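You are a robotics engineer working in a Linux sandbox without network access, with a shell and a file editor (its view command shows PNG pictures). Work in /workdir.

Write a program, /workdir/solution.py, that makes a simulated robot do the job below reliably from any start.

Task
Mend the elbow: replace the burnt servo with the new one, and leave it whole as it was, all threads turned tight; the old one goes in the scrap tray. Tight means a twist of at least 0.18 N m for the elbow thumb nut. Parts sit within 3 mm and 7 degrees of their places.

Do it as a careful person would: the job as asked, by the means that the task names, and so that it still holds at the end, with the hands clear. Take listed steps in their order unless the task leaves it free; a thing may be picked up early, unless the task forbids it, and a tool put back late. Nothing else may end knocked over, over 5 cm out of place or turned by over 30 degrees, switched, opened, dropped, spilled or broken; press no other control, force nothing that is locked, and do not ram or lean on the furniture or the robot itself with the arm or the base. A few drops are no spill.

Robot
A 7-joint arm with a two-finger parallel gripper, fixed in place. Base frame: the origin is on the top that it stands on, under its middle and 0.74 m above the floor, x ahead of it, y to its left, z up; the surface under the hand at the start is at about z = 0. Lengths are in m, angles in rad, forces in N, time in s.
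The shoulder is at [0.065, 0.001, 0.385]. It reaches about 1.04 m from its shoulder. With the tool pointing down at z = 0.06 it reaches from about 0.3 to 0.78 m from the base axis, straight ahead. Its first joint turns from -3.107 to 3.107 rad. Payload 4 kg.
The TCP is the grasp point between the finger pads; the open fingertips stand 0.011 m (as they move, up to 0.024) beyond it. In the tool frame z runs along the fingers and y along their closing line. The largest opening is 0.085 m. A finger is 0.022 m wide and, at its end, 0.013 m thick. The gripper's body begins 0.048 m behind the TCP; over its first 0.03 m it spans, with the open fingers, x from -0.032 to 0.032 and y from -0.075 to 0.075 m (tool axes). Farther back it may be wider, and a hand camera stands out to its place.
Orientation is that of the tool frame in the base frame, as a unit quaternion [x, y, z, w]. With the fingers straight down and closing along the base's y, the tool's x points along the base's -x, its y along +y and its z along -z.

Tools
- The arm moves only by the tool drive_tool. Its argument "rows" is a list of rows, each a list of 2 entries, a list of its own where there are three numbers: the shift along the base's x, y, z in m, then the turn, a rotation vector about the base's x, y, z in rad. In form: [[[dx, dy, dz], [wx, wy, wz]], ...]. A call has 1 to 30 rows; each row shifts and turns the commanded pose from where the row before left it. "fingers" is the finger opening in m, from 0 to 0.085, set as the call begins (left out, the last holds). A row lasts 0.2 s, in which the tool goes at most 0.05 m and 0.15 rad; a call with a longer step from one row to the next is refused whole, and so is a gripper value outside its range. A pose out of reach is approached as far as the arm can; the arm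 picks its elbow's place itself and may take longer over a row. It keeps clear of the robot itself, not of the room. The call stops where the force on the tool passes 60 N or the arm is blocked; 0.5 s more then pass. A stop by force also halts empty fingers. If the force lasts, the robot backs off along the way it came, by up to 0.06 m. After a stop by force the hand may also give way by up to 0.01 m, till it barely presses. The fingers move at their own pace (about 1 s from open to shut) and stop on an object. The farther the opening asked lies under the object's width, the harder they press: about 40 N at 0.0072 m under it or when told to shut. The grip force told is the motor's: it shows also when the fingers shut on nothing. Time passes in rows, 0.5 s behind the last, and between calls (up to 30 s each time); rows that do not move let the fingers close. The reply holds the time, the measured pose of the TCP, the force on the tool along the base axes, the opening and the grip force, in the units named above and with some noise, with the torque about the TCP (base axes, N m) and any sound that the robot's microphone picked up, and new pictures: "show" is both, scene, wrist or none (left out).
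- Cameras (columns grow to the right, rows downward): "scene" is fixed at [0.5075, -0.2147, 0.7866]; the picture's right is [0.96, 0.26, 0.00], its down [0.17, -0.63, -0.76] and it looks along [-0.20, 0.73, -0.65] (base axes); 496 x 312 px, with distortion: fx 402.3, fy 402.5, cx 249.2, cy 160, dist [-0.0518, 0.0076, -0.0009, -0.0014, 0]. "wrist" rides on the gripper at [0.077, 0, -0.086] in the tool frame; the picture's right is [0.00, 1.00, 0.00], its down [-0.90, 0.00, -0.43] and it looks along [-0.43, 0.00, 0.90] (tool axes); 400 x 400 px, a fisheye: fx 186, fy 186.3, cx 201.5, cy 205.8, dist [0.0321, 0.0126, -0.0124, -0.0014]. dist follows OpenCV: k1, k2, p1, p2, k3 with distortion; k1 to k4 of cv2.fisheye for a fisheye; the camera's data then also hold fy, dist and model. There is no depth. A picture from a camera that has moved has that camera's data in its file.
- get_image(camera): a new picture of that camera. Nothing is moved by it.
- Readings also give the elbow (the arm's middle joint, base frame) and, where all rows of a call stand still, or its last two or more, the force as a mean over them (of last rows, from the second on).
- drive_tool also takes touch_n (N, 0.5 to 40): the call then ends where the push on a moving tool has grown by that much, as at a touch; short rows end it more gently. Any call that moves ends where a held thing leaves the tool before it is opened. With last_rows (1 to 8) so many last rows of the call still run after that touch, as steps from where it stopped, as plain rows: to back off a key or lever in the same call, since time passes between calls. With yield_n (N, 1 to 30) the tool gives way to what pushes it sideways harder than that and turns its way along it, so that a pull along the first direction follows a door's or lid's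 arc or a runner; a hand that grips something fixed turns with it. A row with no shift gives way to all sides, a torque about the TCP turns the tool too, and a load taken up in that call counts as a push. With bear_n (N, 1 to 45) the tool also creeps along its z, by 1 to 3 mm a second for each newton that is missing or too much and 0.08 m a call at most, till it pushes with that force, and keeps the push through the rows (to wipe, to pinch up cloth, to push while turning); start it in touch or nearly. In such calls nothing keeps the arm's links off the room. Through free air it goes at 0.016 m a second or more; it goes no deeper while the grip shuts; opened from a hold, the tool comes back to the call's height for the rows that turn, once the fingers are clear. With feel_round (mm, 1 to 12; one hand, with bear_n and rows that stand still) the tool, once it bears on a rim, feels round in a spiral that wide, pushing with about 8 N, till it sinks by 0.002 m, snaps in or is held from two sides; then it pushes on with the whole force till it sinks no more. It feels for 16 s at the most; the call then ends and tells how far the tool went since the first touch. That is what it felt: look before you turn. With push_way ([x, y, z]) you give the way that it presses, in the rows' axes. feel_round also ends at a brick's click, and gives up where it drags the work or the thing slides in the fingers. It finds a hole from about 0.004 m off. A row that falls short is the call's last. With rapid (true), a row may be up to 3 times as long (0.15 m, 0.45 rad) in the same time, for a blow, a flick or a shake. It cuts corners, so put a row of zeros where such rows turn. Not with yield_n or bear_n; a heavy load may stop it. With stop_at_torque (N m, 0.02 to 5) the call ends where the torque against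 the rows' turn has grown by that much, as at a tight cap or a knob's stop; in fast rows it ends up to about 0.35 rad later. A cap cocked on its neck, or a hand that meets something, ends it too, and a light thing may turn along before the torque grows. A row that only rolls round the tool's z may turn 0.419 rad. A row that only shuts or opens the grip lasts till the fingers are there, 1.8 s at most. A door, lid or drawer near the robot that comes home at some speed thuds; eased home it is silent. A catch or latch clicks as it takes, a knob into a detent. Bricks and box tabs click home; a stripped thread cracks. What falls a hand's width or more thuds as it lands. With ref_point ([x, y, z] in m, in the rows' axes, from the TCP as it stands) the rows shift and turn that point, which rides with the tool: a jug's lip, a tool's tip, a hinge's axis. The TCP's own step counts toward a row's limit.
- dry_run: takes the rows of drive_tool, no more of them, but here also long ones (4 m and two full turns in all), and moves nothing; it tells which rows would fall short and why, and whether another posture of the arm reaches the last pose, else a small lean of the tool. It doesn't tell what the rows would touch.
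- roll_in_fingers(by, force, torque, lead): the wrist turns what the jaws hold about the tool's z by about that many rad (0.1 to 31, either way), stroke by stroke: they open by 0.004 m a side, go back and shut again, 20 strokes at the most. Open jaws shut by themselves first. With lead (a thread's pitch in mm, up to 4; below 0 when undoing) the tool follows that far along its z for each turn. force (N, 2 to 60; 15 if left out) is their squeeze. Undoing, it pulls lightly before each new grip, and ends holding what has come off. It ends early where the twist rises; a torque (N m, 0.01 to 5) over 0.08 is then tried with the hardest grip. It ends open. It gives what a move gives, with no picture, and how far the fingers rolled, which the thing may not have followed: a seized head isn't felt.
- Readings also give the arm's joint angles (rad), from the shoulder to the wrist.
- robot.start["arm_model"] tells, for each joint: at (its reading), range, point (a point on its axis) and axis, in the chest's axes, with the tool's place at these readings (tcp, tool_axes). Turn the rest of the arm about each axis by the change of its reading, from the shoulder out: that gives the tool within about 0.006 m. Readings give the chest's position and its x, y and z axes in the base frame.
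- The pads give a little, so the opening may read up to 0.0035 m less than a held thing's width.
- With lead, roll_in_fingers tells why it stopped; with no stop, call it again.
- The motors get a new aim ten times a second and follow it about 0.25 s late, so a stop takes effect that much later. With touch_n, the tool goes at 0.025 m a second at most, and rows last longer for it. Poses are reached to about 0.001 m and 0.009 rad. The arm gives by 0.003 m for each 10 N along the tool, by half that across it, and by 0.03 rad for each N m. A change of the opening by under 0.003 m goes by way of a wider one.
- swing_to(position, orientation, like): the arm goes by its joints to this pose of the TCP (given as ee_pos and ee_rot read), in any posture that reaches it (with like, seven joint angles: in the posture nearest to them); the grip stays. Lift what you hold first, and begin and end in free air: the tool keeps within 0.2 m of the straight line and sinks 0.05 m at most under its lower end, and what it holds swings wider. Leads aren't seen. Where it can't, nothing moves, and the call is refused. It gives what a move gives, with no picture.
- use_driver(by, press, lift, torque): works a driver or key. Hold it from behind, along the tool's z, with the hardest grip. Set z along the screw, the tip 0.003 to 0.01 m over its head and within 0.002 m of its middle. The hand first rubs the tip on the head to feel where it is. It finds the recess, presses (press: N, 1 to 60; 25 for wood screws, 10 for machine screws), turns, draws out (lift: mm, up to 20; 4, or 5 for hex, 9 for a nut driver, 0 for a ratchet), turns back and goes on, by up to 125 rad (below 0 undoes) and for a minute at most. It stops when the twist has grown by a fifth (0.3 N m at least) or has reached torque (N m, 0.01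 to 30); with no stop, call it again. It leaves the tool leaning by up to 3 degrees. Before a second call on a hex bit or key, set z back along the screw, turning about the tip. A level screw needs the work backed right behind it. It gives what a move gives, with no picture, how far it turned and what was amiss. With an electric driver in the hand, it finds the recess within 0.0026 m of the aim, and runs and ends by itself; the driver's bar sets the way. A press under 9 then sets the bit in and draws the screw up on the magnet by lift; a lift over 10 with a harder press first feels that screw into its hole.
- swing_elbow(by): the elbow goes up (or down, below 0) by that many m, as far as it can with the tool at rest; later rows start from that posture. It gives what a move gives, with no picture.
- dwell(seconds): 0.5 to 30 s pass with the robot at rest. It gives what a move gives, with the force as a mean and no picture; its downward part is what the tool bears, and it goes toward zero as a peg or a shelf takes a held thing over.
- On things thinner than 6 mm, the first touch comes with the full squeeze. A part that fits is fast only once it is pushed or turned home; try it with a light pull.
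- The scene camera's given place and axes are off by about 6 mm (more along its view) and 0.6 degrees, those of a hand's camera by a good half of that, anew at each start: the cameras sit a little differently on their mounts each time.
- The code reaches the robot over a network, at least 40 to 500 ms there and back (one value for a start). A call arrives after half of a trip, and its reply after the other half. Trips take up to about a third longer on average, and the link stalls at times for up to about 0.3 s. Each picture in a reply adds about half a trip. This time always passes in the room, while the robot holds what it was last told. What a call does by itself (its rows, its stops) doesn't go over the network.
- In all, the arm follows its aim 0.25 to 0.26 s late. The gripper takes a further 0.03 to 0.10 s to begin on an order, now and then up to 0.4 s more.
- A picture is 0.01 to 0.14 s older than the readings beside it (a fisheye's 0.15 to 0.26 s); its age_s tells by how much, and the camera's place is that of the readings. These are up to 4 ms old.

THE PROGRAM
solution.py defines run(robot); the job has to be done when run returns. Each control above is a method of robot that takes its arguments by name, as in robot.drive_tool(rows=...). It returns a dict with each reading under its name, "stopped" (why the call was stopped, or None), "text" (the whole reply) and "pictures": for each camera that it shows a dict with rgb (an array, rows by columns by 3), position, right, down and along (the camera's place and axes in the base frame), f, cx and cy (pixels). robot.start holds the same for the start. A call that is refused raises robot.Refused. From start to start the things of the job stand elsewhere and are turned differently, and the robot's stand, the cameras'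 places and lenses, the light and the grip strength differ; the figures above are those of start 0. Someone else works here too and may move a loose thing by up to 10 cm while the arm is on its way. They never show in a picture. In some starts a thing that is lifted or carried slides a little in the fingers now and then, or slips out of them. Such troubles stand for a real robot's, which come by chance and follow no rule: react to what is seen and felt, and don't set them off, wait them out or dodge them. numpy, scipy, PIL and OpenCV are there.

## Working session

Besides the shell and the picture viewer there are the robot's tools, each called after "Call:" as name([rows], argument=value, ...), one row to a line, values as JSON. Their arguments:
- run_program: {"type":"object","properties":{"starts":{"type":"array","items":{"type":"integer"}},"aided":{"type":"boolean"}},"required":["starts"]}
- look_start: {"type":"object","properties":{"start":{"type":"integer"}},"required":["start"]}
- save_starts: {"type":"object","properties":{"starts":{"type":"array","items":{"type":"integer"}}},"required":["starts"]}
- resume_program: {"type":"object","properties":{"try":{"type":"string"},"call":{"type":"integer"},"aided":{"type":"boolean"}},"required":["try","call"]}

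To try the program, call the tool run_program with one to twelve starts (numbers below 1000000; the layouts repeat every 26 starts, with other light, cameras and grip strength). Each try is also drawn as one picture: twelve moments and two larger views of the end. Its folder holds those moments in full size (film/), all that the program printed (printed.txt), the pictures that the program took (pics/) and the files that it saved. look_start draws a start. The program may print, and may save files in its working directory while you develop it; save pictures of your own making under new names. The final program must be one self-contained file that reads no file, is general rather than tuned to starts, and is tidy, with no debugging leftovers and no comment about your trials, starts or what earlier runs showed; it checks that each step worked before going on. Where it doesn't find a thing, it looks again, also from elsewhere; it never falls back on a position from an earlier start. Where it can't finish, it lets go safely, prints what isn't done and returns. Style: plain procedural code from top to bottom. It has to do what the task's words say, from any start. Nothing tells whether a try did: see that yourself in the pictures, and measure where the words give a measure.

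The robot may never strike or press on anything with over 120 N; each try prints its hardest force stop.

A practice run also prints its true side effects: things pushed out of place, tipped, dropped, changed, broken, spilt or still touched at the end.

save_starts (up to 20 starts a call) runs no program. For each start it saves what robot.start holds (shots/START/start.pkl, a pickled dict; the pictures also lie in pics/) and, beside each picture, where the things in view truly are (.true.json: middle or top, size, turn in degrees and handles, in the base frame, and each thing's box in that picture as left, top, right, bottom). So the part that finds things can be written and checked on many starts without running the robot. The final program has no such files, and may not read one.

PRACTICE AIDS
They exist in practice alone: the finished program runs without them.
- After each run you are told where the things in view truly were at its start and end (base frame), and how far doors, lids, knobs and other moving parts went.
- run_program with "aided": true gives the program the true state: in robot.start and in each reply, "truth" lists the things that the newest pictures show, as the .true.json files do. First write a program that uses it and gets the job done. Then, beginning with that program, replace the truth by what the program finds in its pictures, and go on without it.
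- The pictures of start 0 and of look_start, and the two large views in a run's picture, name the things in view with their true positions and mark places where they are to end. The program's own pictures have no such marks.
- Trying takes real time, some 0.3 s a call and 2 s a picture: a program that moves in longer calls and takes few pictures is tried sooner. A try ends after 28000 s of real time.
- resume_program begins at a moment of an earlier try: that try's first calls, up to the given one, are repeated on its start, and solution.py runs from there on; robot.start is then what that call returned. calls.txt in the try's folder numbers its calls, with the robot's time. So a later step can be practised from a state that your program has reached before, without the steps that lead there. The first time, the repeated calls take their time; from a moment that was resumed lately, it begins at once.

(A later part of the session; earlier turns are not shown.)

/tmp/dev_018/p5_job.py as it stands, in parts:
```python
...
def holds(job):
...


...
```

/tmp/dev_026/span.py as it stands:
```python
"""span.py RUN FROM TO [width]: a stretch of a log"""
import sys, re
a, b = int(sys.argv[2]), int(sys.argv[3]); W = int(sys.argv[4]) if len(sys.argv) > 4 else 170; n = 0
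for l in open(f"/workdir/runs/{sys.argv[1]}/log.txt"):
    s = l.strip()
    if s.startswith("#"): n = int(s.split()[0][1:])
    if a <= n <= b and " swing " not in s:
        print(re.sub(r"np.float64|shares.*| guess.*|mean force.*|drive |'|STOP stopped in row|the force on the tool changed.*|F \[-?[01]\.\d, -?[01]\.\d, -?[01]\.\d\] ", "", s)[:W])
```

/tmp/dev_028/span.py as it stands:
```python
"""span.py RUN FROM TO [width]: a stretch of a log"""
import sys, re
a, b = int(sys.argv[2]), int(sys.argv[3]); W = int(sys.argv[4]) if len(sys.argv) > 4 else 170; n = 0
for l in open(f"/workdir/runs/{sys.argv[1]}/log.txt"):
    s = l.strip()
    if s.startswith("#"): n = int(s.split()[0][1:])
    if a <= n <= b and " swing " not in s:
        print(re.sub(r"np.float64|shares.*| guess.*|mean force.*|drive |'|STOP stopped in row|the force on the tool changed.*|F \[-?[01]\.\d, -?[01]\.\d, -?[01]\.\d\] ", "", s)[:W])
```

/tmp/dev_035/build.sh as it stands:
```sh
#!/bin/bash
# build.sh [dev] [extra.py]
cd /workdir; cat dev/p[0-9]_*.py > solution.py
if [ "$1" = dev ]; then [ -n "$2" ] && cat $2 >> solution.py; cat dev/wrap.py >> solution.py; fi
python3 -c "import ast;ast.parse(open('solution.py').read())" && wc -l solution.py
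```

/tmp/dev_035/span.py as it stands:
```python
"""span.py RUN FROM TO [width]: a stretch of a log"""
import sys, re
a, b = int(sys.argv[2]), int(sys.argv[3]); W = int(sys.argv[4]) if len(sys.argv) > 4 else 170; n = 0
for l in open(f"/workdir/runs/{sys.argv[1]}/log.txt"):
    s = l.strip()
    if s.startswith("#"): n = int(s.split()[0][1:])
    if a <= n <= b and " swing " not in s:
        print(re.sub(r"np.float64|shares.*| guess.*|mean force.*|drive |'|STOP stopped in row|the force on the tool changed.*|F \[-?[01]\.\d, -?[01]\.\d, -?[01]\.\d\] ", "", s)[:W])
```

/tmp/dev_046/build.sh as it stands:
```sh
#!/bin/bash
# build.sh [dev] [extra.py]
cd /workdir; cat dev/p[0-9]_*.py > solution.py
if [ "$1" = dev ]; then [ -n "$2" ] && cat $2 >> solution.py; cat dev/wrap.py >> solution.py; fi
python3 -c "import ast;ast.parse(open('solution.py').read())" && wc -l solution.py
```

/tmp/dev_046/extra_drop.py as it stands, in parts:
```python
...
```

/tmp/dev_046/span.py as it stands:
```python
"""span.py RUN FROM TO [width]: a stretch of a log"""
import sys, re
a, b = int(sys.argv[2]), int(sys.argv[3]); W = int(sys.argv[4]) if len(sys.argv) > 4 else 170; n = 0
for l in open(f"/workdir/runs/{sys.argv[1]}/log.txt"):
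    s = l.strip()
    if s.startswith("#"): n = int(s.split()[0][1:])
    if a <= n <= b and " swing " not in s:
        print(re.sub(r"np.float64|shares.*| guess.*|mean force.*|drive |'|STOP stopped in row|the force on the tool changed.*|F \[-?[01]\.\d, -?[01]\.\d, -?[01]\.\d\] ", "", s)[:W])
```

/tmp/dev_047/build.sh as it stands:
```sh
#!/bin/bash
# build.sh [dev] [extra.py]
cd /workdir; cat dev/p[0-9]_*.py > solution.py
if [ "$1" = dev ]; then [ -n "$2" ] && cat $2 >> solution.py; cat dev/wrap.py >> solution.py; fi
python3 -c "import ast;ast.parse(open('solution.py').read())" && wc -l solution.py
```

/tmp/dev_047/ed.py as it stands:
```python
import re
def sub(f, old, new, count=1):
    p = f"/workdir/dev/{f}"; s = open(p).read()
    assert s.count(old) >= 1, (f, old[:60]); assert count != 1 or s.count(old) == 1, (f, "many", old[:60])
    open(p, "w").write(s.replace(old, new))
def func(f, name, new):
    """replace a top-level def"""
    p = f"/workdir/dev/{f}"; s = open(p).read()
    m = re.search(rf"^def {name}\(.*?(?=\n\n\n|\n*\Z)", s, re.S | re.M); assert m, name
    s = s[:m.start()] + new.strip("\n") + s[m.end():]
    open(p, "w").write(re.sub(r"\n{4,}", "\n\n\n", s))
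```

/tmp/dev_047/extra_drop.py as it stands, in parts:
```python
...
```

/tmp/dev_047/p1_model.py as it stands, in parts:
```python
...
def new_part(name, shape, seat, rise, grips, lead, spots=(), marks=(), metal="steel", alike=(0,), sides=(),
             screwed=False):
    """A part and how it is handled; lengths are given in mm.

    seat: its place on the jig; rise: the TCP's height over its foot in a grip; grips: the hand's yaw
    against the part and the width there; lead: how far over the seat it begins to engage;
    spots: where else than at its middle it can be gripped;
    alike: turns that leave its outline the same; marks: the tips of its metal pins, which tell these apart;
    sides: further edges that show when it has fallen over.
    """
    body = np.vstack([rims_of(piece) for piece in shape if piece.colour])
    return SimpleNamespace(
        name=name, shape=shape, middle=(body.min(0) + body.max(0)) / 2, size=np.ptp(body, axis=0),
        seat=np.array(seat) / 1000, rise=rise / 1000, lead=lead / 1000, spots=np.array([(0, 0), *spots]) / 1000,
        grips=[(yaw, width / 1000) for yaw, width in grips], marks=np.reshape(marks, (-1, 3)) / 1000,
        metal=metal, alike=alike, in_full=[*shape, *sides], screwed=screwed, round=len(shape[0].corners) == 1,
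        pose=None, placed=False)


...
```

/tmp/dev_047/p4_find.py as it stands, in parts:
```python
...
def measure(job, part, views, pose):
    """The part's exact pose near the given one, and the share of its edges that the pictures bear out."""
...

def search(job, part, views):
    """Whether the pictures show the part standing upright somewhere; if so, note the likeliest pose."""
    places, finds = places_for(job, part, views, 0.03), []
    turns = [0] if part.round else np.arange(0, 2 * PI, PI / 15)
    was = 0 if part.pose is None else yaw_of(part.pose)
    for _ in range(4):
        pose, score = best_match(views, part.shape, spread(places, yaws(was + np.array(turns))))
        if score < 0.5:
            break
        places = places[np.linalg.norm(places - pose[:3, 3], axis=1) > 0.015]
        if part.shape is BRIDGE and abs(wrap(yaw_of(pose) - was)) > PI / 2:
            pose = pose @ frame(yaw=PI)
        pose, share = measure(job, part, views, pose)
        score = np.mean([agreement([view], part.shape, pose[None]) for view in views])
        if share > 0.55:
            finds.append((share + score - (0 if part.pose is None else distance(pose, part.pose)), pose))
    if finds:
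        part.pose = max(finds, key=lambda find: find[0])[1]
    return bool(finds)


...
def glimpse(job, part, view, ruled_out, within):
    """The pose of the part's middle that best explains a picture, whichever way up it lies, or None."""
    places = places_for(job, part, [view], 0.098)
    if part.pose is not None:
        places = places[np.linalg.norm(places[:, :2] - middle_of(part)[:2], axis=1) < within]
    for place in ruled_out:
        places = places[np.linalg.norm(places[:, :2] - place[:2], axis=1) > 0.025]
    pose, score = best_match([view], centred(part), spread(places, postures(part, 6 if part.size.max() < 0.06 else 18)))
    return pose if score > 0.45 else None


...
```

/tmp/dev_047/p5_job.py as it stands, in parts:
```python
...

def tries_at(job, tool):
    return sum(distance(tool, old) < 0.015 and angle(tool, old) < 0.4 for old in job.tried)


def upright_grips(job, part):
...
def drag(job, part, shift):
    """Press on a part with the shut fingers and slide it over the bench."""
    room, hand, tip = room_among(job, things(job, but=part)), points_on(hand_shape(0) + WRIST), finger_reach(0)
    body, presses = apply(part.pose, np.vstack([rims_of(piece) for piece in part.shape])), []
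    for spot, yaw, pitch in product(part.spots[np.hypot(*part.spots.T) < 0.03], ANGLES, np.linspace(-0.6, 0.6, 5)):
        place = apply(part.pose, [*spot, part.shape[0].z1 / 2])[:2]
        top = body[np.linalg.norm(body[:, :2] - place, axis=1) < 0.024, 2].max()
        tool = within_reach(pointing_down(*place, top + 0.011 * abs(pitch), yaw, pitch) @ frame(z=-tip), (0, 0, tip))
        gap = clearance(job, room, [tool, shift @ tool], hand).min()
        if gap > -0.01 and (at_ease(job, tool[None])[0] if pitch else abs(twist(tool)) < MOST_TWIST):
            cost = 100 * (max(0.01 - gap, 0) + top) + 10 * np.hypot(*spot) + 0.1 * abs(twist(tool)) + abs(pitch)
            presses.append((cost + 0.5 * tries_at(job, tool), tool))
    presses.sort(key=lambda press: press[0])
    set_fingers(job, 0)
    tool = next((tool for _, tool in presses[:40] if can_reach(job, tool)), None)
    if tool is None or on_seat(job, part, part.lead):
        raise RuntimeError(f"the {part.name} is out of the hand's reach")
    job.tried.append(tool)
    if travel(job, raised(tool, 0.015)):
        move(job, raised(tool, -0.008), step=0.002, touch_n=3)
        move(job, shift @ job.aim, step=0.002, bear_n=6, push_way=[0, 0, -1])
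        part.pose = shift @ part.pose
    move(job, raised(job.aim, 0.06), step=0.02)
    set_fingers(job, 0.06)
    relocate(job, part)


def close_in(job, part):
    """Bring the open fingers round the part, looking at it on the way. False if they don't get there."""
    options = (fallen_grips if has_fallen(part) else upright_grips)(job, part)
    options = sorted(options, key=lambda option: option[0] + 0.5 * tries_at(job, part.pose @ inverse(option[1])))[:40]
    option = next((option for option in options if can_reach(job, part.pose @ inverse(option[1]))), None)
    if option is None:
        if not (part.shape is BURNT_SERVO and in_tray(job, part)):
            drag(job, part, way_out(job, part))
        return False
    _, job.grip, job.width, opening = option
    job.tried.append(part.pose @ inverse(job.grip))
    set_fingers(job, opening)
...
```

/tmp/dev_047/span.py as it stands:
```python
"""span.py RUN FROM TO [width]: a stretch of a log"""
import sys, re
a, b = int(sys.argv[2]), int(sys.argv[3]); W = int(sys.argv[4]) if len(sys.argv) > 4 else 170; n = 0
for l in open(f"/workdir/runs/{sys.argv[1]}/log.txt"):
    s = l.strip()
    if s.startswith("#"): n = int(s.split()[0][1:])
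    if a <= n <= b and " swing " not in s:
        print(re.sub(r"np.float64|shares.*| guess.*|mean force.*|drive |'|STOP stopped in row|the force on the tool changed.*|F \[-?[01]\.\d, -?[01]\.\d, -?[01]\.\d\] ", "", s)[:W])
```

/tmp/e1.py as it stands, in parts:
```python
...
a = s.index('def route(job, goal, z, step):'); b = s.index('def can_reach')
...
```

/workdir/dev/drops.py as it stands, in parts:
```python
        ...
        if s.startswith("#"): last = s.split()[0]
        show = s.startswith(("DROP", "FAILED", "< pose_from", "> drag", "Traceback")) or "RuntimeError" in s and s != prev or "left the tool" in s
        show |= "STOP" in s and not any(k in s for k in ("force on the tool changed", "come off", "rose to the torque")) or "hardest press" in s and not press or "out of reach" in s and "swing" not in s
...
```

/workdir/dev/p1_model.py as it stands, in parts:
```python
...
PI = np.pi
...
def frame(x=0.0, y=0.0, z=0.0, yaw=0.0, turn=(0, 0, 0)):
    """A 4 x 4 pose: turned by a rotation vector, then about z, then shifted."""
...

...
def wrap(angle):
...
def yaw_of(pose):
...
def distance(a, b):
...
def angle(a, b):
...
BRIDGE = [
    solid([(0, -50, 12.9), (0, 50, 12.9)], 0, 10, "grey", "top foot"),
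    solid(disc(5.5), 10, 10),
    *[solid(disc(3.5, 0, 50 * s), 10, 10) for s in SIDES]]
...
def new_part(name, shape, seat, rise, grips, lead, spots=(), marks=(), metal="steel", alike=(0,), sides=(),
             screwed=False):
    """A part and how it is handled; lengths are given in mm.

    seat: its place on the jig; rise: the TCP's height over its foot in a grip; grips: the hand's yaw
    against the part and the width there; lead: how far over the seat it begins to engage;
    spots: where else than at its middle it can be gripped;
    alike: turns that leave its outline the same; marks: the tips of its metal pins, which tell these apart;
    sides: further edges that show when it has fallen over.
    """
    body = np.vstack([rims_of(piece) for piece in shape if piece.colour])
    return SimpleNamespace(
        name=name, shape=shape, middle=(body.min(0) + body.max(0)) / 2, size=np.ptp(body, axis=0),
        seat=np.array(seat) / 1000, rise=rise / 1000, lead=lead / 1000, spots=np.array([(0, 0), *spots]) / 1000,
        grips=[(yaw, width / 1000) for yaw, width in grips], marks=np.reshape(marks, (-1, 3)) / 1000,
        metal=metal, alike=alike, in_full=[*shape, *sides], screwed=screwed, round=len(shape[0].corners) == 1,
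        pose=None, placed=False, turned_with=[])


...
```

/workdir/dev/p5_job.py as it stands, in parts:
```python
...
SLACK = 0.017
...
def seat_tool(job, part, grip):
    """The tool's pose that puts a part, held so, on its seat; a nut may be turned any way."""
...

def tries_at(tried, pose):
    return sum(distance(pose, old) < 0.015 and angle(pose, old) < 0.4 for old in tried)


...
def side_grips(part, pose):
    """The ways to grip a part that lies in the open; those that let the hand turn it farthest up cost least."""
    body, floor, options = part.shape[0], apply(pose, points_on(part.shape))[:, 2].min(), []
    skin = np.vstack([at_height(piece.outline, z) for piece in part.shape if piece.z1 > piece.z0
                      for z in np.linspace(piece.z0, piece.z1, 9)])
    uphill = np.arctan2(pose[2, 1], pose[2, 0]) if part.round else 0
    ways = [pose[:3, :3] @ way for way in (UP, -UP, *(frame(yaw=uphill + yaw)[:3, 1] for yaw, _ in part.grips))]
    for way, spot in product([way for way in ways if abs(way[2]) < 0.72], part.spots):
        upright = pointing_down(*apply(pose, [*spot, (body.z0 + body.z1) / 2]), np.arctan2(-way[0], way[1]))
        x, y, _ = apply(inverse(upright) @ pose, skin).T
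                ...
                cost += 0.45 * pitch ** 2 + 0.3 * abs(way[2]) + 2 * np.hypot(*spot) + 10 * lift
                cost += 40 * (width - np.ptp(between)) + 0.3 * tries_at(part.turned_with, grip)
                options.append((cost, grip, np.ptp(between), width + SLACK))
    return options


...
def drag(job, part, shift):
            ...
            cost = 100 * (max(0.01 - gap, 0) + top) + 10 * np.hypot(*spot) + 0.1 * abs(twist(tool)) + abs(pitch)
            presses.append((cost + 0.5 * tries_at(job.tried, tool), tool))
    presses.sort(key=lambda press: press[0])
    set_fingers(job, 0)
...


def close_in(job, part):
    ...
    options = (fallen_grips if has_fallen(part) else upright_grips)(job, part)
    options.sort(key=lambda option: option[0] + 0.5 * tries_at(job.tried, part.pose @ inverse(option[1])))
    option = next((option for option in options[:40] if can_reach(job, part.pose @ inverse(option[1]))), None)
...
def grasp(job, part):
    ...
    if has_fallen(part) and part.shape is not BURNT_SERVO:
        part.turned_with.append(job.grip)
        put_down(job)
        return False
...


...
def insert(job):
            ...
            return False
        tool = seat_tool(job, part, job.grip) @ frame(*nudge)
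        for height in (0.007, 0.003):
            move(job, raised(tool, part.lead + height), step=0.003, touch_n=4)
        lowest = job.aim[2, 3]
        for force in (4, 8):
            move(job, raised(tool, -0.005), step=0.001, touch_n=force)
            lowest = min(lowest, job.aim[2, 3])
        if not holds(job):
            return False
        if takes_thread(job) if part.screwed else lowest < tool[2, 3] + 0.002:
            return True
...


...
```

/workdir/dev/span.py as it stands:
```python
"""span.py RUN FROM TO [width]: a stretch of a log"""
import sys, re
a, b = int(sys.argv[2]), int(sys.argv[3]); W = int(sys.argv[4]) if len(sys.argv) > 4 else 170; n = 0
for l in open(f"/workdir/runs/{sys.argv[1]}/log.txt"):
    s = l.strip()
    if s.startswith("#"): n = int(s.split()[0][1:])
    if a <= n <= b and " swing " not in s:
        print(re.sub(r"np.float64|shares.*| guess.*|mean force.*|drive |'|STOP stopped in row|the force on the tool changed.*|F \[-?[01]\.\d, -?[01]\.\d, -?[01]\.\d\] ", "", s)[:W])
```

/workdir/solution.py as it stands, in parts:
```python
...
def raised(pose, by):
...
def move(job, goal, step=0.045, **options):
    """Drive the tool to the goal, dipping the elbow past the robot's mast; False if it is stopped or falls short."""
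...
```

```bash
cd /workdir && python3 - <<'EOF'
exec(open('/workdir/dev/ed.py').read())
func('p5_job.py', 'tries_at', '''
def tries_at(job, tool):
    return sum(distance(tool, old) < 0.015 and angle(tool, old) < 0.4 for old in job.tried)
''')
sub('p5_job.py', "tries_at(job.tried, tool), tool))", "tries_at(job, tool), tool))")
sub('p5_job.py', "tries_at(job.tried, part.pose", "tries_at(job, part.pose")
sub('p5_job.py', """                cost += 40 * (width - np.ptp(between)) + 0.3 * tries_at(part.turned_with, grip)
                options.append((cost, grip, np.ptp(between), width + SLACK))
""", """                options.append((cost + 40 * (width - np.ptp(between)), grip, np.ptp(between), width + SLACK))
""")
sub('p5_job.py', "        part.turned_with.append(job.grip)\n", "")
sub('p1_model.py', "pose=None, placed=False, turned_with=[])", "pose=None, placed=False)")
# bridge keeps its direction
sub('p4_find.py', '''def search(job, part, views):''', '''def as_it_pointed(part, pose, was):
    """The bridge looks the same from both ends: it is taken to point as nearly as may be the way that it did."""
    reversed_ends = part.shape is BRIDGE and was is not None and pose[:3, 1] @ was[:3, 1] < 0
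    return pose @ frame(yaw=PI) if reversed_ends else pose


def search(job, part, views):''')
sub('p4_find.py', '''        if part.shape is BRIDGE and abs(wrap(yaw_of(pose) - was)) > PI / 2:
            pose = pose @ frame(yaw=PI)
        pose, share = measure(job, part, views, pose)
''', '''        pose, share = measure(job, part, views, as_it_pointed(part, pose, part.pose))
''')
sub('p4_find.py', '''            if part.pose is not None:
                return
            part.pose = was
''', '''            if part.pose is not None:
                part.pose = as_it_pointed(part, part.pose, was)
                return
            part.pose = was
''')
EOF
diff /tmp/dev_047/p5_job.py dev/p5_job.py | head -190; awk 'length > 120' dev/p[0-9]_*.py; grep -n "free_spot" dev/wrap.py | cut -c1-100
```

```text
9c9
< EASY_LEAN = 0.65
---
> EASY_LEAN, SLIGHT_LEAN = 0.65, 0.33
67,69c67,69
< def fallen_grips(job, part):
<     """The ways to grip a part that has fallen over; those that let the hand turn it farthest up cost least."""
<     room, body, options = room_among(job, things(job, but=part)), part.shape[0], []
---
> def side_grips(part, pose):
>     """The ways to grip a part that lies in the open; those that let the hand turn it farthest up cost least."""
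>     body, floor, options = part.shape[0], apply(pose, points_on(part.shape))[:, 2].min(), []
72,74c72,73
<     floor = apply(part.pose, points_on(part.shape))[:, 2].min()
<     uphill = np.arctan2(part.pose[2, 1], part.pose[2, 0]) if part.round else 0
<     ways = [part.pose[:3, :3] @ way for way in (UP, -UP, *(frame(yaw=uphill + yaw)[:3, 1] for yaw, _ in part.grips))]
---
>     uphill = np.arctan2(pose[2, 1], pose[2, 0]) if part.round else 0
>     ways = [pose[:3, :3] @ way for way in (UP, -UP, *(frame(yaw=uphill + yaw)[:3, 1] for yaw, _ in part.grips))]
76,77c75,76
<         upright = pointing_down(*apply(part.pose, [*spot, (body.z0 + body.z1) / 2]), np.arctan2(-way[0], way[1]))
<         x, y, _ = apply(inverse(upright) @ part.pose, skin).T
---
>         upright = pointing_down(*apply(pose, [*spot, (body.z0 + body.z1) / 2]), np.arctan2(-way[0], way[1]))
>         x, y, _ = apply(inverse(upright) @ pose, skin).T
84c83
<             grip = inverse(tool) @ part.pose
---
>             grip = inverse(tool) @ pose
87,89c86
<             gap = clearance(job, room, tool, hand)[0]
<             if (len(between) > 5 and np.ptp(between) > width - 0.005 and gap > -0.012 and at_ease(job, tool[None])[0]
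<                     and fits_round(job, room, tool, width + SLACK)):
---
>             if len(between) > 5 and np.ptp(between) > width - 0.005:
91,94c88,100
<                 cost += 0.45 * pitch ** 2 + 0.3 * abs(way[2]) + 0.05 * abs(twist(tool))
<                 cost += 20 * max(0.01 - gap, 0) + (gap < 0) + 2 * np.hypot(*spot) + 10 * lift
<                 cost += 40 * (width - np.ptp(between))
<                 options.append((cost, grip, np.ptp(between), width + SLACK))
---
>                 cost += 0.45 * pitch ** 2 + 0.3 * abs(way[2]) + 2 * np.hypot(*spot) + 10 * lift
>                 options.append((cost + 40 * (width - np.ptp(between)), grip, np.ptp(between), width + SLACK))
>     return options
> 
> 
> def fallen_grips(job, part):
>     """The ways to grip a part that has fallen over, as far as there is room for them where it lies."""
>     room, options = room_among(job, things(job, but=part)), []
>     for cost, grip, width, opening in side_grips(part, part.pose):
>         tool = part.pose @ inverse(grip)
>         gap = clearance(job, room, tool, points_on(hand_shape(opening) + WRIST))[0]
>         if gap > -0.012 and at_ease(job, tool[None])[0] and fits_round(job, room, tool, opening):
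>             options.append((cost + 0.05 * abs(twist(tool)) + 20 * max(0.01 - gap, 0) + (gap < 0), grip, width, opening))
111,112c117,118
< def free_spot(job, posture, extra):
<     """A pose on the bare bench where the held part can be set down in a posture, with room for some extra points.
---
> def free_spot(job, posture, drop, regrip, opening):
>     """A pose on the bare bench where the held part can be set down in a posture, drop, and be gripped again.
122c128,130
<     points = np.vstack([points_on(part.shape), hand, extra])
---
>     next_hand = points_on(hand_shape(opening) + WRIST if leans(regrip) else hand_shape(opening)[:-1])
>     later = np.vstack([points_on(part.shape), apply(inverse(regrip), next_hand)])
>     points = np.vstack([points_on(part.shape), hand, apply(drop, later)])
124c132
<     tools = spots @ inverse(job.grip)
---
>     tools, next_tools = spots @ inverse(job.grip), spots @ drop @ inverse(regrip)
125a134
>     usable &= at_ease(job, next_tools) | ~leans(next_tools)
239,240c248,249
<     options = sorted(options, key=lambda option: option[0] + 0.5 * tries_at(job, part.pose @ inverse(option[1])))[:40]
<     option = next((option for option in options if can_reach(job, part.pose @ inverse(option[1]))), None)
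---
>     options.sort(key=lambda option: option[0] + 0.5 * tries_at(job, part.pose @ inverse(option[1])))
>     option = next((option for option in options[:40] if can_reach(job, part.pose @ inverse(option[1]))), None)
292a302,309
> def resting_side(part, posture):
>     """The direction, in the part's frame, that points up once it has been let go in a posture."""
>     up = posture[2, :3]
>     level = np.r_[up[:2], 0] / max(np.hypot(*up[:2]), 1e-6)
>     sides = np.array([level, level, np.sign(up[2]) * UP]) if part.round else np.diag(np.sign(up))
>     return sides[np.argmax(sides @ up / part.size * [1, 1, 0.78])]
> 
> 
294c311
<     """The posture in which the held part can be set down, the hand leaning so far at most, and its drop to upright."""
---
>     """The posture in which the held part can be set down, the hand leaning so far at most, and how it then drops."""
301,302c318,319
<     foot, axis = min(apply(posture, body), key=lambda point: point[2]), np.cross(posture[:3, 2], UP)
<     drop = turned_about(foot, axis / max(np.linalg.norm(axis), 1e-6) * tilt(posture))
---
>     foot, up = min(apply(posture, body), key=lambda point: point[2]), posture[:3, :3] @ resting_side(job.held, posture)
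>     drop = turned_about(foot, np.cross(up, UP) / np.sinc(np.arccos(min(up[2], 1)) / PI))
306,307c323,324
< def place_for(job):
<     """Where to set the held part down so that it can be gripped again, and its pose once it has dropped upright."""
---
> def regrips(job, rest):
>     """The grips, with their openings, for which the held part is to have room once it rests in some posture."""
309,311c326,339
<     tool = inverse(job.grip) if part.screwed and not leans(job.grip) else pointing_down(z=part.rise, yaw=yaw)
<     needs = np.vstack([points_on(part.shape), apply(tool, points_on(hand_shape(width + SLACK)[:-1]))])
<     for most in (PI, EASY_LEAN, 0.33):
---
>     if part.screwed and not leans(job.grip):
>         return [(job.grip, width + SLACK)]
>     if tilt(rest) < 0.1:
>         return [(inverse(pointing_down(z=part.rise, yaw=yaw)), width + SLACK)]
>     options = [(grip, opening) for _, grip, _, opening in sorted(side_grips(part, rest), key=lambda option: option[0])]
>     other_way_round = [option for option in options if option[0][1, :3] @ options[0][0][1, :3] < -0.9]
>     from_above = inverse(plumb(rest @ inverse(job.grip))) @ rest
>     return [*options[:1], *other_way_round[:1], (from_above, job.width + SLACK)]
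> 
> 
> def place_for(job):
>     """Where to set the held part down, and its pose at rest. If it can't be stood up, it is laid for a better grip."""
>     upside_down = tilt(job.held.pose) > 2.2
>     for most in (PI, EASY_LEAN, SLIGHT_LEAN):
313,316c341,346
<         spot = free_spot(job, posture, apply(drop, needs))
<         if spot is not None:
<             return spot, spot @ drop
<     raise RuntimeError(f"there is no room on the bench for the {part.name}")
---
>         if upside_down or tilt(posture @ drop) < 0.1 or most == SLIGHT_LEAN:
>             for regrip, opening in regrips(job, posture @ drop):
>                 spot = free_spot(job, posture, drop, regrip, opening)
>                 if spot is not None:
>                     return spot, spot @ drop
>     raise RuntimeError(f"there is no room on the bench for the {job.held.name}")
54:        elif name == "free_spot": _log("<", name, part.name, _rel(res))
62:for _n in ("confirm", "search", "watch", "free_spot", "calibrate", "sight_tray", "pose_from", "gl
```

```bash
cd /workdir && sed -e 's/chance = .*/chance = 0.6 * (name == "new servo") * (name not in _D.count) + 0.08 * (name in ("horn", "front nut")) * (name not in _D.count)/' dev/extra_drop.py > dev/extra_drop2.py && dev/build.sh dev dev/extra_drop2.py
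```

```text
1834 solution.py
```

Call:
run_program(starts=[207,217,223,227,229,231,232,236], aided=true)

```text
start 207: the program ran to its end; ended at 1475 s after 383 calls; force stops 0; side effects: none; picture: runs/048_start207/film.png
truly, at the start (base frame, m): new servo middle [0.117, 0.251, 0.022], turned -174.0 degrees; forearm link middle [0.34, 0.416, 0.083], turned 45.0 degrees; bearing bridge middle [0.294, 0.371, 0.089], turned 45.0 degrees; elbow thumb nut middle [0.33, 0.335, 0.102], turned 45.0 degrees; elbow thumb nut middle [0.259, 0.406, 0.102], turned 45.0 degrees; burnt servo middle [0.286, 0.363, 0.044], turned 45.0 degrees; scrap top [0.473, 0.593, 0.004], turned 66.0 degrees; elbow leaflet middle [0.089, 0.574, 0.133], turned 26.0 degrees
truly, at the end (base frame, m): new servo middle [0.287, 0.363, 0.044], turned 45.0 degrees; forearm link middle [0.34, 0.417, 0.083], turned 45.0 degrees; bearing bridge middle [0.294, 0.371, 0.089], turned 45.0 degrees; elbow thumb nut middle [0.33, 0.335, 0.102], turned -86.0 degrees; elbow thumb nut middle [0.259, 0.406, 0.102], turned 23.0 degrees; burnt servo middle [0.469, 0.592, 0.026], turned -115.0 degrees; scrap top [0.473, 0.593, 0.004], turned 66.0 degrees; scrap tray middle [0.473, 0.593, 0.018], turned 66.0 degrees; output flange middle [0.655, 0.632, 0.029], turned 58.0 degrees; elbow leaflet middle [0.089, 0.574, 0.133], turned 26.0 degrees
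Done: the new servo is in, both nuts are tight, and the burnt servo is in the tray.
calls 383 cpu 128

start 217: the program ran to its end; ended at 1341 s after 292 calls; force stops 0; side effects: none; picture: runs/048_start217/film.png
truly, at the start (base frame, m): new servo middle [0.326, 0.039, 0.022], turned -101.0 degrees; forearm link middle [0.552, 0.204, 0.083], turned 45.0 degrees; bearing bridge middle [0.506, 0.158, 0.089], turned 45.0 degrees; elbow thumb nut middle [0.542, 0.123, 0.102], turned 45.0 degrees; elbow thumb nut middle [0.471, 0.194, 0.102], turned 45.0 degrees; burnt servo middle [0.499, 0.151, 0.044], turned 45.0 degrees; scrap top [0.67, 0.441, 0.004], turned 25.0 degrees
truly, at the end (base frame, m): new servo middle [0.498, 0.151, 0.044], turned 45.0 degrees; forearm link middle [0.552, 0.205, 0.083], turned 45.0 degrees; bearing bridge middle [0.507, 0.159, 0.089], turned 45.0 degrees; elbow thumb nut middle [0.542, 0.123, 0.102], turned 161.0 degrees; elbow thumb nut middle [0.471, 0.194, 0.102], turned -22.0 degrees; burnt servo middle [0.666, 0.436, 0.026], turned -155.0 degrees; scrap top [0.67, 0.441, 0.004], turned 25.0 degrees; scrap tray middle [0.67, 0.441, 0.018], turned 25.0 degrees; output flange middle [0.867, 0.42, 0.029], turned 58.0 degrees; elbow leaflet middle [0.303, 0.338, 0.133], turned 43.0 degrees; orange filament spool middle [0.57, 0.745, 0.033], turned 62.0 degrees
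Done: the new servo is in, both nuts are tight, and the burnt servo is in the tray.
calls 292 cpu 66

start 223: the program ran to its end; ended at 1399 s after 345 calls; force stops 0; side effects: none; picture: runs/048_start223/film.png
truly, at the start (base frame, m): new servo middle [0.035, -0.258, 0.022], turned -22.0 degrees; forearm link middle [0.485, -0.246, 0.083], turned 0.0 degrees; bearing bridge middle [0.42, -0.246, 0.089], turned 0.0 degrees; elbow thumb nut middle [0.42, -0.296, 0.102], turned 0.0 degrees; elbow thumb nut middle [0.42, -0.196, 0.102], turned 0.0 degrees; burnt servo middle [0.409, -0.246, 0.044], turned 0.0 degrees; scrap top [0.785, -0.149, 0.004], turned 16.0 degrees; elbow leaflet middle [0.397, 0.063, 0.133], turned -1.0 degrees
truly, at the end (base frame, m): new servo middle [0.409, -0.246, 0.044], turned 0.0 degrees; forearm link middle [0.485, -0.246, 0.083], turned 0.0 degrees; bearing bridge middle [0.421, -0.246, 0.089], turned 0.0 degrees; elbow thumb nut middle [0.42, -0.296, 0.102], turned 109.0 degrees; elbow thumb nut middle [0.42, -0.196, 0.102], turned 158.0 degrees; burnt servo middle [0.785, -0.145, 0.026], turned 16.0 degrees; scrap top [0.785, -0.149, 0.004], turned 16.0 degrees; scrap tray middle [0.785, -0.149, 0.018], turned 16.0 degrees; output flange middle [0.86, -0.316, 0.029], turned 13.0 degrees; orange filament spool middle [0.88, 0.124, 0.033], turned 17.0 degrees; elbow leaflet middle [0.397, 0.063, 0.133], turned -1.0 degrees
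Done: the new servo is in, both nuts are tight, and the burnt servo is in the tray.
calls 345 cpu 102

start 227: the program ran to its end; ended at 1927 s after 487 calls; force stops 1, the hardest at 60 N; side effects: none; picture: runs/048_start227/film.png
truly, at the start (base frame, m): new servo middle [0.286, -0.197, 0.022], turned -115.0 degrees; forearm link middle [0.517, 0.169, 0.083], turned 45.0 degrees; bearing bridge middle [0.471, 0.123, 0.089], turned 45.0 degrees; elbow thumb nut middle [0.506, 0.088, 0.102], turned 45.0 degrees; elbow thumb nut middle [0.436, 0.158, 0.102], turned 45.0 degrees; burnt servo middle [0.463, 0.115, 0.044], turned 45.0 degrees; scrap top [0.63, 0.318, 0.004], turned 34.0 degrees
truly, at the end (base frame, m): new servo middle [0.463, 0.115, 0.044], turned 45.0 degrees; forearm link middle [0.517, 0.169, 0.083], turned 45.0 degrees; bearing bridge middle [0.471, 0.123, 0.089], turned 45.0 degrees; elbow thumb nut middle [0.506, 0.088, 0.102], turned 149.0 degrees; elbow thumb nut middle [0.436, 0.158, 0.102], turned 176.0 degrees; burnt servo middle [0.625, 0.318, 0.026], turned 34.0 degrees; scrap top [0.63, 0.318, 0.004], turned 34.0 degrees; scrap tray middle [0.63, 0.318, 0.018], turned 34.0 degrees; output flange middle [0.832, 0.385, 0.029], turned 58.0 degrees; elbow leaflet middle [0.267, 0.438, 0.133], turned 50.0 degrees
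Done: the new servo is in, both nuts are tight, and the burnt servo is in the tray.
calls 487 cpu 224

start 229: the program ran to its end; ended at 2034 s after 622 calls; force stops 0; side effects: none; picture: runs/048_start229/film.png
truly, at the start (base frame, m): new servo middle [0.03, 0.319, 0.022], turned -142.0 degrees; forearm link middle [0.34, 0.416, 0.083], turned 45.0 degrees; bearing bridge middle [0.294, 0.371, 0.089], turned 45.0 degrees; elbow thumb nut middle [0.33, 0.335, 0.102], turned 45.0 degrees; elbow thumb nut middle [0.259, 0.406, 0.102], turned 45.0 degrees; burnt servo middle [0.286, 0.363, 0.044], turned 45.0 degrees; scrap top [0.46, 0.611, 0.004], turned 62.0 degrees
truly, at the end (base frame, m): new servo middle [0.286, 0.363, 0.044], turned 46.0 degrees; forearm link middle [0.341, 0.416, 0.083], turned 45.0 degrees; bearing bridge middle [0.295, 0.37, 0.089], turned 45.0 degrees; elbow thumb nut middle [0.33, 0.335, 0.102], turned 167.0 degrees; elbow thumb nut middle [0.259, 0.406, 0.102], turned 27.0 degrees; burnt servo middle [0.458, 0.612, 0.026], turned -118.0 degrees; scrap top [0.46, 0.611, 0.004], turned 62.0 degrees; scrap tray middle [0.46, 0.611, 0.018], turned 62.0 degrees; output flange middle [0.655, 0.632, 0.029], turned 58.0 degrees; elbow leaflet middle [0.062, 0.564, 0.133], turned 52.0 degrees
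Done: the new servo is in, both nuts are tight, and the burnt servo is in the tray.
calls 622 cpu 234

start 231: the program ran to its end; ended at 1531 s after 324 calls; force stops 0; side effects: none; picture: runs/048_start231/film.png
truly, at the start (base frame, m): new servo middle [0.317, -0.023, 0.022], turned -18.0 degrees; forearm link middle [0.446, 0.24, 0.083], turned 45.0 degrees; bearing bridge middle [0.4, 0.194, 0.089], turned 45.0 degrees; elbow thumb nut middle [0.436, 0.158, 0.102], turned 45.0 degrees; elbow thumb nut middle [0.365, 0.229, 0.102], turned 45.0 degrees; burnt servo middle [0.392, 0.186, 0.044], turned 45.0 degrees; scrap top [0.531, 0.484, 0.004], turned 42.0 degrees
truly, at the end (base frame, m): new servo middle [0.393, 0.186, 0.044], turned 45.0 degrees; forearm link middle [0.447, 0.239, 0.083], turned 45.0 degrees; bearing bridge middle [0.401, 0.193, 0.089], turned 45.0 degrees; elbow thumb nut middle [0.436, 0.158, 0.102], turned 115.0 degrees; elbow thumb nut middle [0.365, 0.229, 0.102], turned -135.0 degrees; burnt servo middle [0.533, 0.479, 0.026], turned -138.0 degrees; scrap top [0.531, 0.484, 0.004], turned 42.0 degrees; scrap tray middle [0.531, 0.484, 0.018], turned 42.0 degrees; output flange middle [0.761, 0.455, 0.029], turned 58.0 degrees; elbow leaflet middle [0.223, 0.516, 0.133], turned 45.0 degrees; orange filament spool middle [0.464, 0.781, 0.033], turned 62.0 degrees
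Done: the new servo is in, both nuts are tight, and the burnt servo is in the tray.
calls 324 cpu 81

start 232: the program ran to its end; ended at 3101 s after 953 calls; force stops 0; side effects: el horn on the floor; picture: runs/048_start232/film.png
truly, at the start (base frame, m): new servo middle [0.187, -0.194, 0.022], turned -16.0 degrees; forearm link middle [0.054, -0.535, 0.083], turned -90.0 degrees; bearing bridge middle [0.054, -0.47, 0.089], turned -90.0 degrees; elbow thumb nut middle [0.004, -0.47, 0.102], turned -90.0 degrees; elbow thumb nut middle [0.104, -0.47, 0.102], turned -90.0 degrees; burnt servo middle [0.054, -0.459, 0.044], turned -90.0 degrees; scrap top [0.134, -0.693, 0.004], turned -90.0 degrees; scrap tray middle [0.134, -0.693, 0.018], turned -90.0 degrees
truly, at the end (base frame, m): new servo middle [0.054, -0.459, 0.044], turned -90.0 degrees; forearm link middle [-0.076, -0.273, 0.012], turned -90.0 degrees; bearing bridge middle [-0.016, -0.694, 0.005], turned -90.0 degrees; elbow thumb nut middle [-0.085, -0.411, 0.008], turned -162.0 degrees; elbow thumb nut middle [-0.077, -0.591, 0.008], turned -152.0 degrees; burnt servo middle [0.139, -0.692, 0.026], turned 89.0 degrees; scrap top [0.134, -0.693, 0.004], turned -90.0 degrees; output flange middle [-0.016, -0.91, 0.029], turned -77.0 degrees; scrap tray middle [0.134, -0.693, 0.018], turned -90.0 degrees; elbow leaflet middle [0.333, -0.56, 0.133], turned -82.0 degrees
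Going over it once more, as the horn is nowhere to be seen.
Stopped, as the horn is nowhere to be seen. Not done: fit the horn; fit the forearm; fit the bridge; fit the back nut; fit the front nut.
calls 953 cpu 905

start 236: the program ran to its end; ended at 1538 s after 354 calls; force stops 0; side effects: none; picture: runs/048_start236/film.png
truly, at the start (base frame, m): new servo middle [0.138, -0.249, 0.022], turned -154.0 degrees; forearm link middle [0.485, -0.246, 0.083], turned 0.0 degrees; bearing bridge middle [0.42, -0.246, 0.089], turned 0.0 degrees; elbow thumb nut middle [0.42, -0.296, 0.102], turned 0.0 degrees; elbow thumb nut middle [0.42, -0.196, 0.102], turned 0.0 degrees; burnt servo middle [0.409, -0.246, 0.044], turned 0.0 degrees; scrap top [0.697, -0.243, 0.004], turned 26.0 degrees
truly, at the end (base frame, m): new servo middle [0.409, -0.246, 0.044], turned 0.0 degrees; forearm link middle [0.485, -0.246, 0.083], turned 0.0 degrees; bearing bridge middle [0.42, -0.247, 0.089], turned 0.0 degrees; elbow thumb nut middle [0.42, -0.296, 0.102], turned 99.0 degrees; elbow thumb nut middle [0.42, -0.196, 0.102], turned -69.0 degrees; burnt servo middle [0.697, -0.24, 0.026], turned 26.0 degrees; scrap top [0.697, -0.243, 0.004], turned 26.0 degrees; scrap tray middle [0.697, -0.243, 0.018], turned 26.0 degrees; output flange middle [0.86, -0.316, 0.029], turned 13.0 degrees; elbow leaflet middle [0.428, 0.036, 0.133], turned -9.0 degrees
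Done: the new servo is in, both nuts are tight, and the burnt servo is in the tray.
calls 354 cpu 118
```

```bash
cd /workdir && for s in 207 217 223 227 229 231 232 236; do echo "== $s"; python3 dev/span.py 048_start$s 0 2000 135 | grep -E "DROP|pose_from .*\(|free_spot.* t[1-9][0-9]\.|left the tool|> drag|Error|force on the tool pass|60 N" | sed -E 's/< pose_from/pf/; s/\[\[.*//' | head -24; done
```

```text
== 207
DROP new servo
pf new servo (-69.9 6.1 21.0 y74.2 t0.1) tilt 0 TRUE (-69.2 6.6 22.0 y74.3 t0.1) tilt 0 
DROP horn
pf horn (-216.0 144.9 -1.0 y11.1 t0.1) tilt 0 TRUE (-216.2 145.2 -0.2 y10.3 t0.1) tilt 0 
== 217
== 223
DROP horn
pf horn (63.0 132.6 -1.0 y177.7 t0.0) tilt 0 TRUE (63.1 131.8 -0.2 y-3.1 t0.0) tilt 0 
== 227
#74 t576 2 {touch_n: 4} (61.4 147.3 55.3 y135.1 t1.3) w0.0 q1 0.65 q7 -0.61 el 0.65  2: the held thing left the tool; the commanded pos
pf bridge (61.4 147.8 0.0 y45.1 t0.0) tilt 0 TRUE (61.0 147.5 -0.0 y44.9 t0.0) tilt 0 
DROP new servo
pf new servo (-69.7 -120.9 13.3 y73.8 t89.0) tilt 91 TRUE (-92.2 -123.7 12.1 y-45.1 t0.0) tilt 90 
< free_spot new servo (-253.7 -118.1 11.0 y-82.0 t67.8)
pf new servo (-245.0 -119.3 12.7 y-4.9 t90.0) tilt 90 TRUE (-267.6 -122.0 12.1 y-45.1 t0.0) tilt 90 
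< free_spot new servo (149.2 -133.6 3.5 y7.5 t21.3)
pf new servo (147.1 -129.1 -1.0 y6.3 t0.0) tilt 0 TRUE (146.1 -129.1 -0.1 y5.9 t0.0) tilt 0 
#257 t1038 25 {touch_n: 8} (-2.2 -1.9 83.5 y90.7 t1.4) w5.8 q1 0.37 q7 -0.80 el 0.68  7: the force on the tool passed its limit at 60 N
pf new servo (83.1 -103.7 12.9 y-46.5 t88.6) tilt 91 TRUE (60.6 -105.6 12.0 y-45.1 t0.0) tilt 90 
< free_spot new servo (220.4 -108.2 10.7 y136.0 t62.5)
pf new servo (223.3 -103.5 13.5 y-50.4 t88.5) tilt 92 TRUE (207.6 -120.0 11.9 y-45.1 t0.0) tilt 90 
< free_spot new servo (115.4 176.7 3.2 y87.4 t19.0)
pf new servo (110.7 178.1 -1.0 y84.3 t0.0) tilt 0 TRUE (109.8 177.9 -0.1 y84.9 t0.0) tilt 0 
== 229
DROP front nut
pf front nut (-7.3 -125.8 15.7 y171.6 t0.7) tilt 179 TRUE (-7.9 -125.5 8.0 y-45.0 t0.0) tilt 180 
< free_spot front nut (274.7 -123.0 13.1 y65.2 t83.2)
pf front nut (277.8 -125.4 14.2 y-1.5 t89.2) tilt 91 TRUE (285.6 -124.6 14.2 y-45.0 t0.0) tilt 90 
< free_spot front nut (269.0 -123.6 4.5 y-2.5 t32.5)
pf front nut (267.9 -123.7 0.0 y53.6 t0.0) tilt 0 TRUE (267.2 -123.2 0.7 y169.0 t0.0) tilt 0 
DROP horn
pf horn (0.2 -0.3 58.6 y180.0 t0.1) tilt 0 TRUE (-0.2 1.1 59.0 y0.0 t0.0) tilt 0 
DROP new servo
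pf new servo (-88.1 61.9 24.6 y147.7 t88.7) tilt 91 TRUE (-108.4 52.7 23.9 y-45.0 t0.0) tilt 90 
< free_spot new servo (230.0 -46.0 9.9 y-18.1 t56.9)
pf new servo (231.9 -37.9 13.2 y174.8 t88.4) tilt 92 TRUE (224.0 -58.9 12.2 y-45.0 t0.0) tilt 90 
< free_spot new servo (24.1 106.7 4.0 y-66.4 t23.0)
pf new servo (21.5 104.3 -1.0 y-72.3 t0.0) tilt 0 TRUE (21.7 105.1 0.0 y-72.0 t0.0) tilt 0 
== 231
DROP front nut
DROP horn
pf horn (47.2 -126.2 -1.0 y171.9 t0.1) tilt 0 TRUE (46.9 -124.6 -0.1 y-8.8 t0.1) tilt 0 
== 232
DROP new servo
pf new servo (-17.4 151.2 13.0 y-37.0 t88.2) tilt 92 TRUE (-26.5 131.9 12.1 y90.1 t0.0) tilt 90 
> drag new servo
pf new servo (14.0 132.6 13.1 y-18.5 t88.2) tilt 92 TRUE (4.5 113.0 12.1 y90.1 t0.0) tilt 90 
< free_spot new servo (78.0 -170.0 4.8 y-107.7 t27.1)
pf new servo (70.4 -169.4 -1.0 y-108.6 t0.0) tilt 0 TRUE (70.2 -168.9 0.0 y-108.9 t0.0) tilt 0 
DROP horn
< RuntimeError the horn is nowhere to be seen
< RuntimeError the horn is nowhere to be seen
< RuntimeError the horn is nowhere to be seen
< RuntimeError the horn is nowhere to be seen
< RuntimeError the horn is nowhere to be seen
< RuntimeError the horn is nowhere to be seen
< RuntimeError the horn is nowhere to be seen
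< RuntimeError the horn is nowhere to be seen
< RuntimeError the horn is nowhere to be seen
< RuntimeError the horn is nowhere to be seen
== 236
DROP new servo
pf new servo (-226.3 -54.1 13.0 y87.4 t89.3) tilt 91 TRUE (-203.6 -56.1 12.0 y-0.3 t0.0) tilt 90 
< free_spot new servo (-5.2 -144.1 3.7 y-52.4 t22.1)
pf new servo (-11.6 -148.4 -1.0 y-50.1 t0.0) tilt 0 TRUE (-11.0 -148.1 -0.1 y-50.3 t0.0) tilt 0 
```

```bash
cd /workdir && python3 dev/span.py 048_start227 232 262 200 | head -60
```

```text
#232 t962 2  (110.8 -147.3 167.1 y27.5 t0.1) w62.4 q1 0.36 q7 -1.78 el 0.63
#233 t965 3 {touch_n: 4} (111.5 -147.8 126.4 y27.5 t0.1) w62.4 q1 0.35 q7 -1.77 el 0.61
#234 t966 1 {show: wrist} (112.0 -147.9 126.9 y27.5 t0.2) w62.4 q1 0.36 q7 -1.77 el 0.61
#235 t970 17  (180.4 -153.0 126.3 y147.8 t0.2) w62.4 q1 0.19 q7 -0.02 el 0.57
#236 t972 1 {show: wrist} (180.4 -152.8 126.4 y147.8 t0.2) w62.4 q1 0.19 q7 -0.02 el 0.57
#237 t976 17  (149.2 -91.0 126.1 y-91.8 t0.1) w62.4 q1 0.04 q7 1.72 el 0.60
#238 t977 1 {show: wrist} (149.3 -90.8 125.7 y-91.9 t0.3) w62.4 q1 0.04 q7 1.72 el 0.60
< pose_from new servo (147.1 -129.1 -1.0 y6.3 t0.0) tilt 0 TRUE (146.1 -129.1 -0.1 y5.9 t0.0) tilt 0 [[1.9, 0.05]]
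< find new servo None (147.1 -129.1 -1.0 y6.3 t0.0) TRUE (146.1 -129.1 -0.1 y5.9 t0.0) tilt 0 
< grasp False grip [-9.8 -0.5 30.8] [47.3 -0.2] (148.4 -100.6 94.9 y179.7 t55.7)  
> grasp new servo
#240 t1002 1 {fingers: 0.062} (149.3 -90.8 125.7 y-91.9 t0.3) w62.4 q1 0.04 q7 1.72 el 0.60  
#241 t1007 24  (146.0 -129.9 125.8 y96.3 t0.3) w62.4 q1 0.30 q7 -0.77 el 0.60
#242 t1009 2 {touch_n: 4} (146.6 -129.5 100.8 y96.4 t0.3) w62.4 q1 0.30 q7 -0.76 el 0.59
#243 t1010 1 {show: wrist} (146.6 -129.7 101.2 y96.4 t0.3) w62.4 q1 0.30 q7 -0.76 el 0.59
< confirm new servo True (147.0 -128.5 -1.0 y6.5 t0.0) TRUE (146.1 -129.1 -0.1 y5.9 t0.0) tilt 0 
#244 t1014 15 {touch_n: 4} (147.5 -128.8 41.0 y96.4 t0.3) w62.4 q1 0.30 q7 -0.76 el 0.56
#245 t1016 1 {show: wrist} (147.4 -128.8 40.9 y96.4 t0.3) w62.4 q1 0.30 q7 -0.76 el 0.56
< confirm new servo True (146.7 -128.0 -1.0 y6.2 t0.0) TRUE (146.1 -129.1 -0.1 y5.9 t0.0) tilt 0 
< confirm new servo True (146.8 -128.2 -1.0 y6.3 t0.0) TRUE (146.1 -129.1 -0.1 y5.9 t0.0) tilt 0 
#246 t1018 1 {fingers: 0} (146.7 -129.5 40.8 y96.4 t0.3) w45.2 q1 0.29 q7 -0.76 el 0.55  
#247 t1019 1 {show: wrist} (146.7 -129.5 40.8 y96.4 t0.3) w45.2 q1 0.29 q7 -0.76 el 0.55
< grasp True grip [-1.1 -1.  41. ] [ 0.2 -0. ] (147.8 -128.3 -0.1 y6.2 t0.4)  
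> insert new servo
#248 t1022 7 {touch_n: 15} (146.3 -129.6 59.5 y96.4 t0.3) w45.2 q1 0.30 q7 -0.76 el 0.57
#249 t1024 3  (146.2 -128.7 159.4 y96.5 t0.3) w45.2 q1 0.30 q7 -0.78 el 0.62
#250 t1026 5  (-12.4 -1.5 161.8 y90.5 t0.7) w45.2 q1 0.42 q7 -0.85 el 0.73
#251 t1027 1  (-12.0 -1.2 129.9 y90.4 t0.5) w45.2 q1 0.40 q7 -0.83 el 0.71
#252 t1029 3 {touch_n: 4} (-10.4 -2.5 88.8 y90.5 t0.5) w45.2 q1 0.38 q7 -0.81 el 0.69
#253 t1030 1 {show: wrist} (-10.2 -2.5 88.7 y90.5 t0.5) w45.2 q1 0.38 q7 -0.81 el 0.69
< watch True grip [-1.1 -1.2 41.5] [0.1 0.1] (-8.8 -1.7 47.2 y0.0 t0.5) TRUE (-10.0 -2.3 48.0 y-0.1 t0.0) tilt 0 
#254 t1033 2 {touch_n: 4} (-11.3 -1.8 84.1 y90.5 t0.1) w45.2 q1 0.37 q7 -0.81 el 0.68
#255 t1034 2 {touch_n: 4} (-11.8 -1.0 80.5 y90.5 t0.1) w44.6 q1 0.37 q7 -0.81 el 0.68
#256 t1036 23 {touch_n: 4} (-4.6 -1.7 81.7 y90.9 t0.9) F [7.2, 7.1, 4.3] w20.5 q1 0.37 q7 -0.80 el 0.68  6: 
#257 t1038 25 {touch_n: 8} (-2.2 -1.9 83.5 y90.7 t1.4) w5.8 q1 0.37 q7 -0.80 el 0.68  7: the force on the tool passed its limit at 60 N (the
< insert False (-0.0 -0.9 42.1 y0.3 t1.5)
> put_down new servo
> note_loss new servo
#258 t1039 2  (-4.9 0.6 158.1 y90.7 t1.3) w5.8 q1 0.42 q7 -0.84 el 0.73
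#259 t1041 1 {fingers: 0.07} (-4.6 0.4 158.2 y90.7 t1.3) w70.1 q1 0.42 q7 -0.84 el 0.73  
> find new servo
#260 t1043 2  (-3.6 -0.1 219.3 y90.7 t1.4) w70.1 q1 0.45 q7 -0.88 el 0.75
#261 t1045 9  (1.1 -2.9 220.4 y151.5 t0.2) w70.1 q1 0.25 q7 -0.03 el 0.75
#262 t1046 1 {show: wrist} (1.0 -2.9 220.1 y151.5 t0.2) w70.1 q1 0.25 q7 -0.03 el 0.75
< confirm new servo False (-0.0 -0.9 42.1 y0.3 t1.5) TRUE (60.6 -105.6 12.0 y-45.1 t0.0) tilt 90 
< glimpse new servo (66.4 -106.4 22.4 y8.0 t90.0)
> look_round new servo
```

```bash
cd /workdir && python3 - <<'EOF'
exec(open('/workdir/dev/ed.py').read())
sub('p5_job.py', '''        tool = seat_tool(job, part, job.grip) @ frame(*nudge)
        for height in (0.007, 0.003):
            move(job, raised(tool, part.lead + height), step=0.003, touch_n=4)
        lowest = job.aim[2, 3]
        for force in (4, 8):
            move(job, raised(tool, -0.005), step=0.001, touch_n=force)
            lowest = min(lowest, job.aim[2, 3])
        if not holds(job):
            return False
''', '''        tool, lowest = seat_tool(job, part, job.grip) @ frame(*nudge), job.aim[2, 3]
        for height, force in ((part.lead + 0.007, 4), (part.lead + 0.003, 4), (-0.005, 4), (-0.005, 8)):
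            move(job, raised(tool, height), step=0.003 if height > 0 else 0.001, touch_n=force)
            lowest = min(lowest, job.aim[2, 3])
            if not holds(job):
                return False
''')
EOF
dev/build.sh && python3 - <<'EOF'
import ast, re
src = open('/workdir/solution.py').read(); t = ast.parse(src)
names = [n.name for n in t.body if isinstance(n, ast.FunctionDef)] + [x.id for n in t.body if isinstance(n, ast.Assign) for tt in n.targets for x in ast.walk(tt) if isinstance(x, ast.Name)]
print('unused', [n for n in names if len(re.findall(rf'\b{n}\b', src)) < 2], 'dups', {n for n in names if names.count(n) > 1})
for f in [n for n in t.body if isinstance(n, ast.FunctionDef)]:
    st = {x.id for x in ast.walk(f) if isinstance(x, ast.Name) and isinstance(x.ctx, ast.Store)} | {a.arg for a in f.args.args}
    ld = {x.id for x in ast.walk(f) if isinstance(x, ast.Name) and isinstance(x.ctx, ast.Load)}
    if st - ld - {'_'}: print(f.name, st - ld - {'_'})
import builtins
allst = set(names) | {'np','cv2','ndimage','Rotation','product','SimpleNamespace'} | set(dir(builtins))
for f in [n for n in t.body if isinstance(n, ast.FunctionDef)]:
    st = {x.id for x in ast.walk(f) if isinstance(x, ast.Name) and isinstance(x.ctx, ast.Store)} | {a.arg for x in ast.walk(f) if isinstance(x, ast.arguments) for a in [*x.args, *([x.vararg] if x.vararg else []), *([x.kwarg] if x.kwarg else [])]} | {x.name for x in ast.walk(f) if isinstance(x, (ast.FunctionDef, ast.ExceptHandler)) and x.name}
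    ld = {x.id for x in ast.walk(f) if isinstance(x, ast.Name) and isinstance(x.ctx, ast.Load)}
    if ld - st - allst: print('undefined', f.name, ld - st - allst)
print([l for l in src.split('\n') if '#' in l and '-----' not in l], max(map(len, src.split('\n'))), re.findall(r'open\(|truth|pickle|_log', src))
EOF
rm -rf /tmp/dev_049; cp -r dev /tmp/dev_049
```

```text
1740 solution.py
unused ['run'] dups set()
[] 120 []
```

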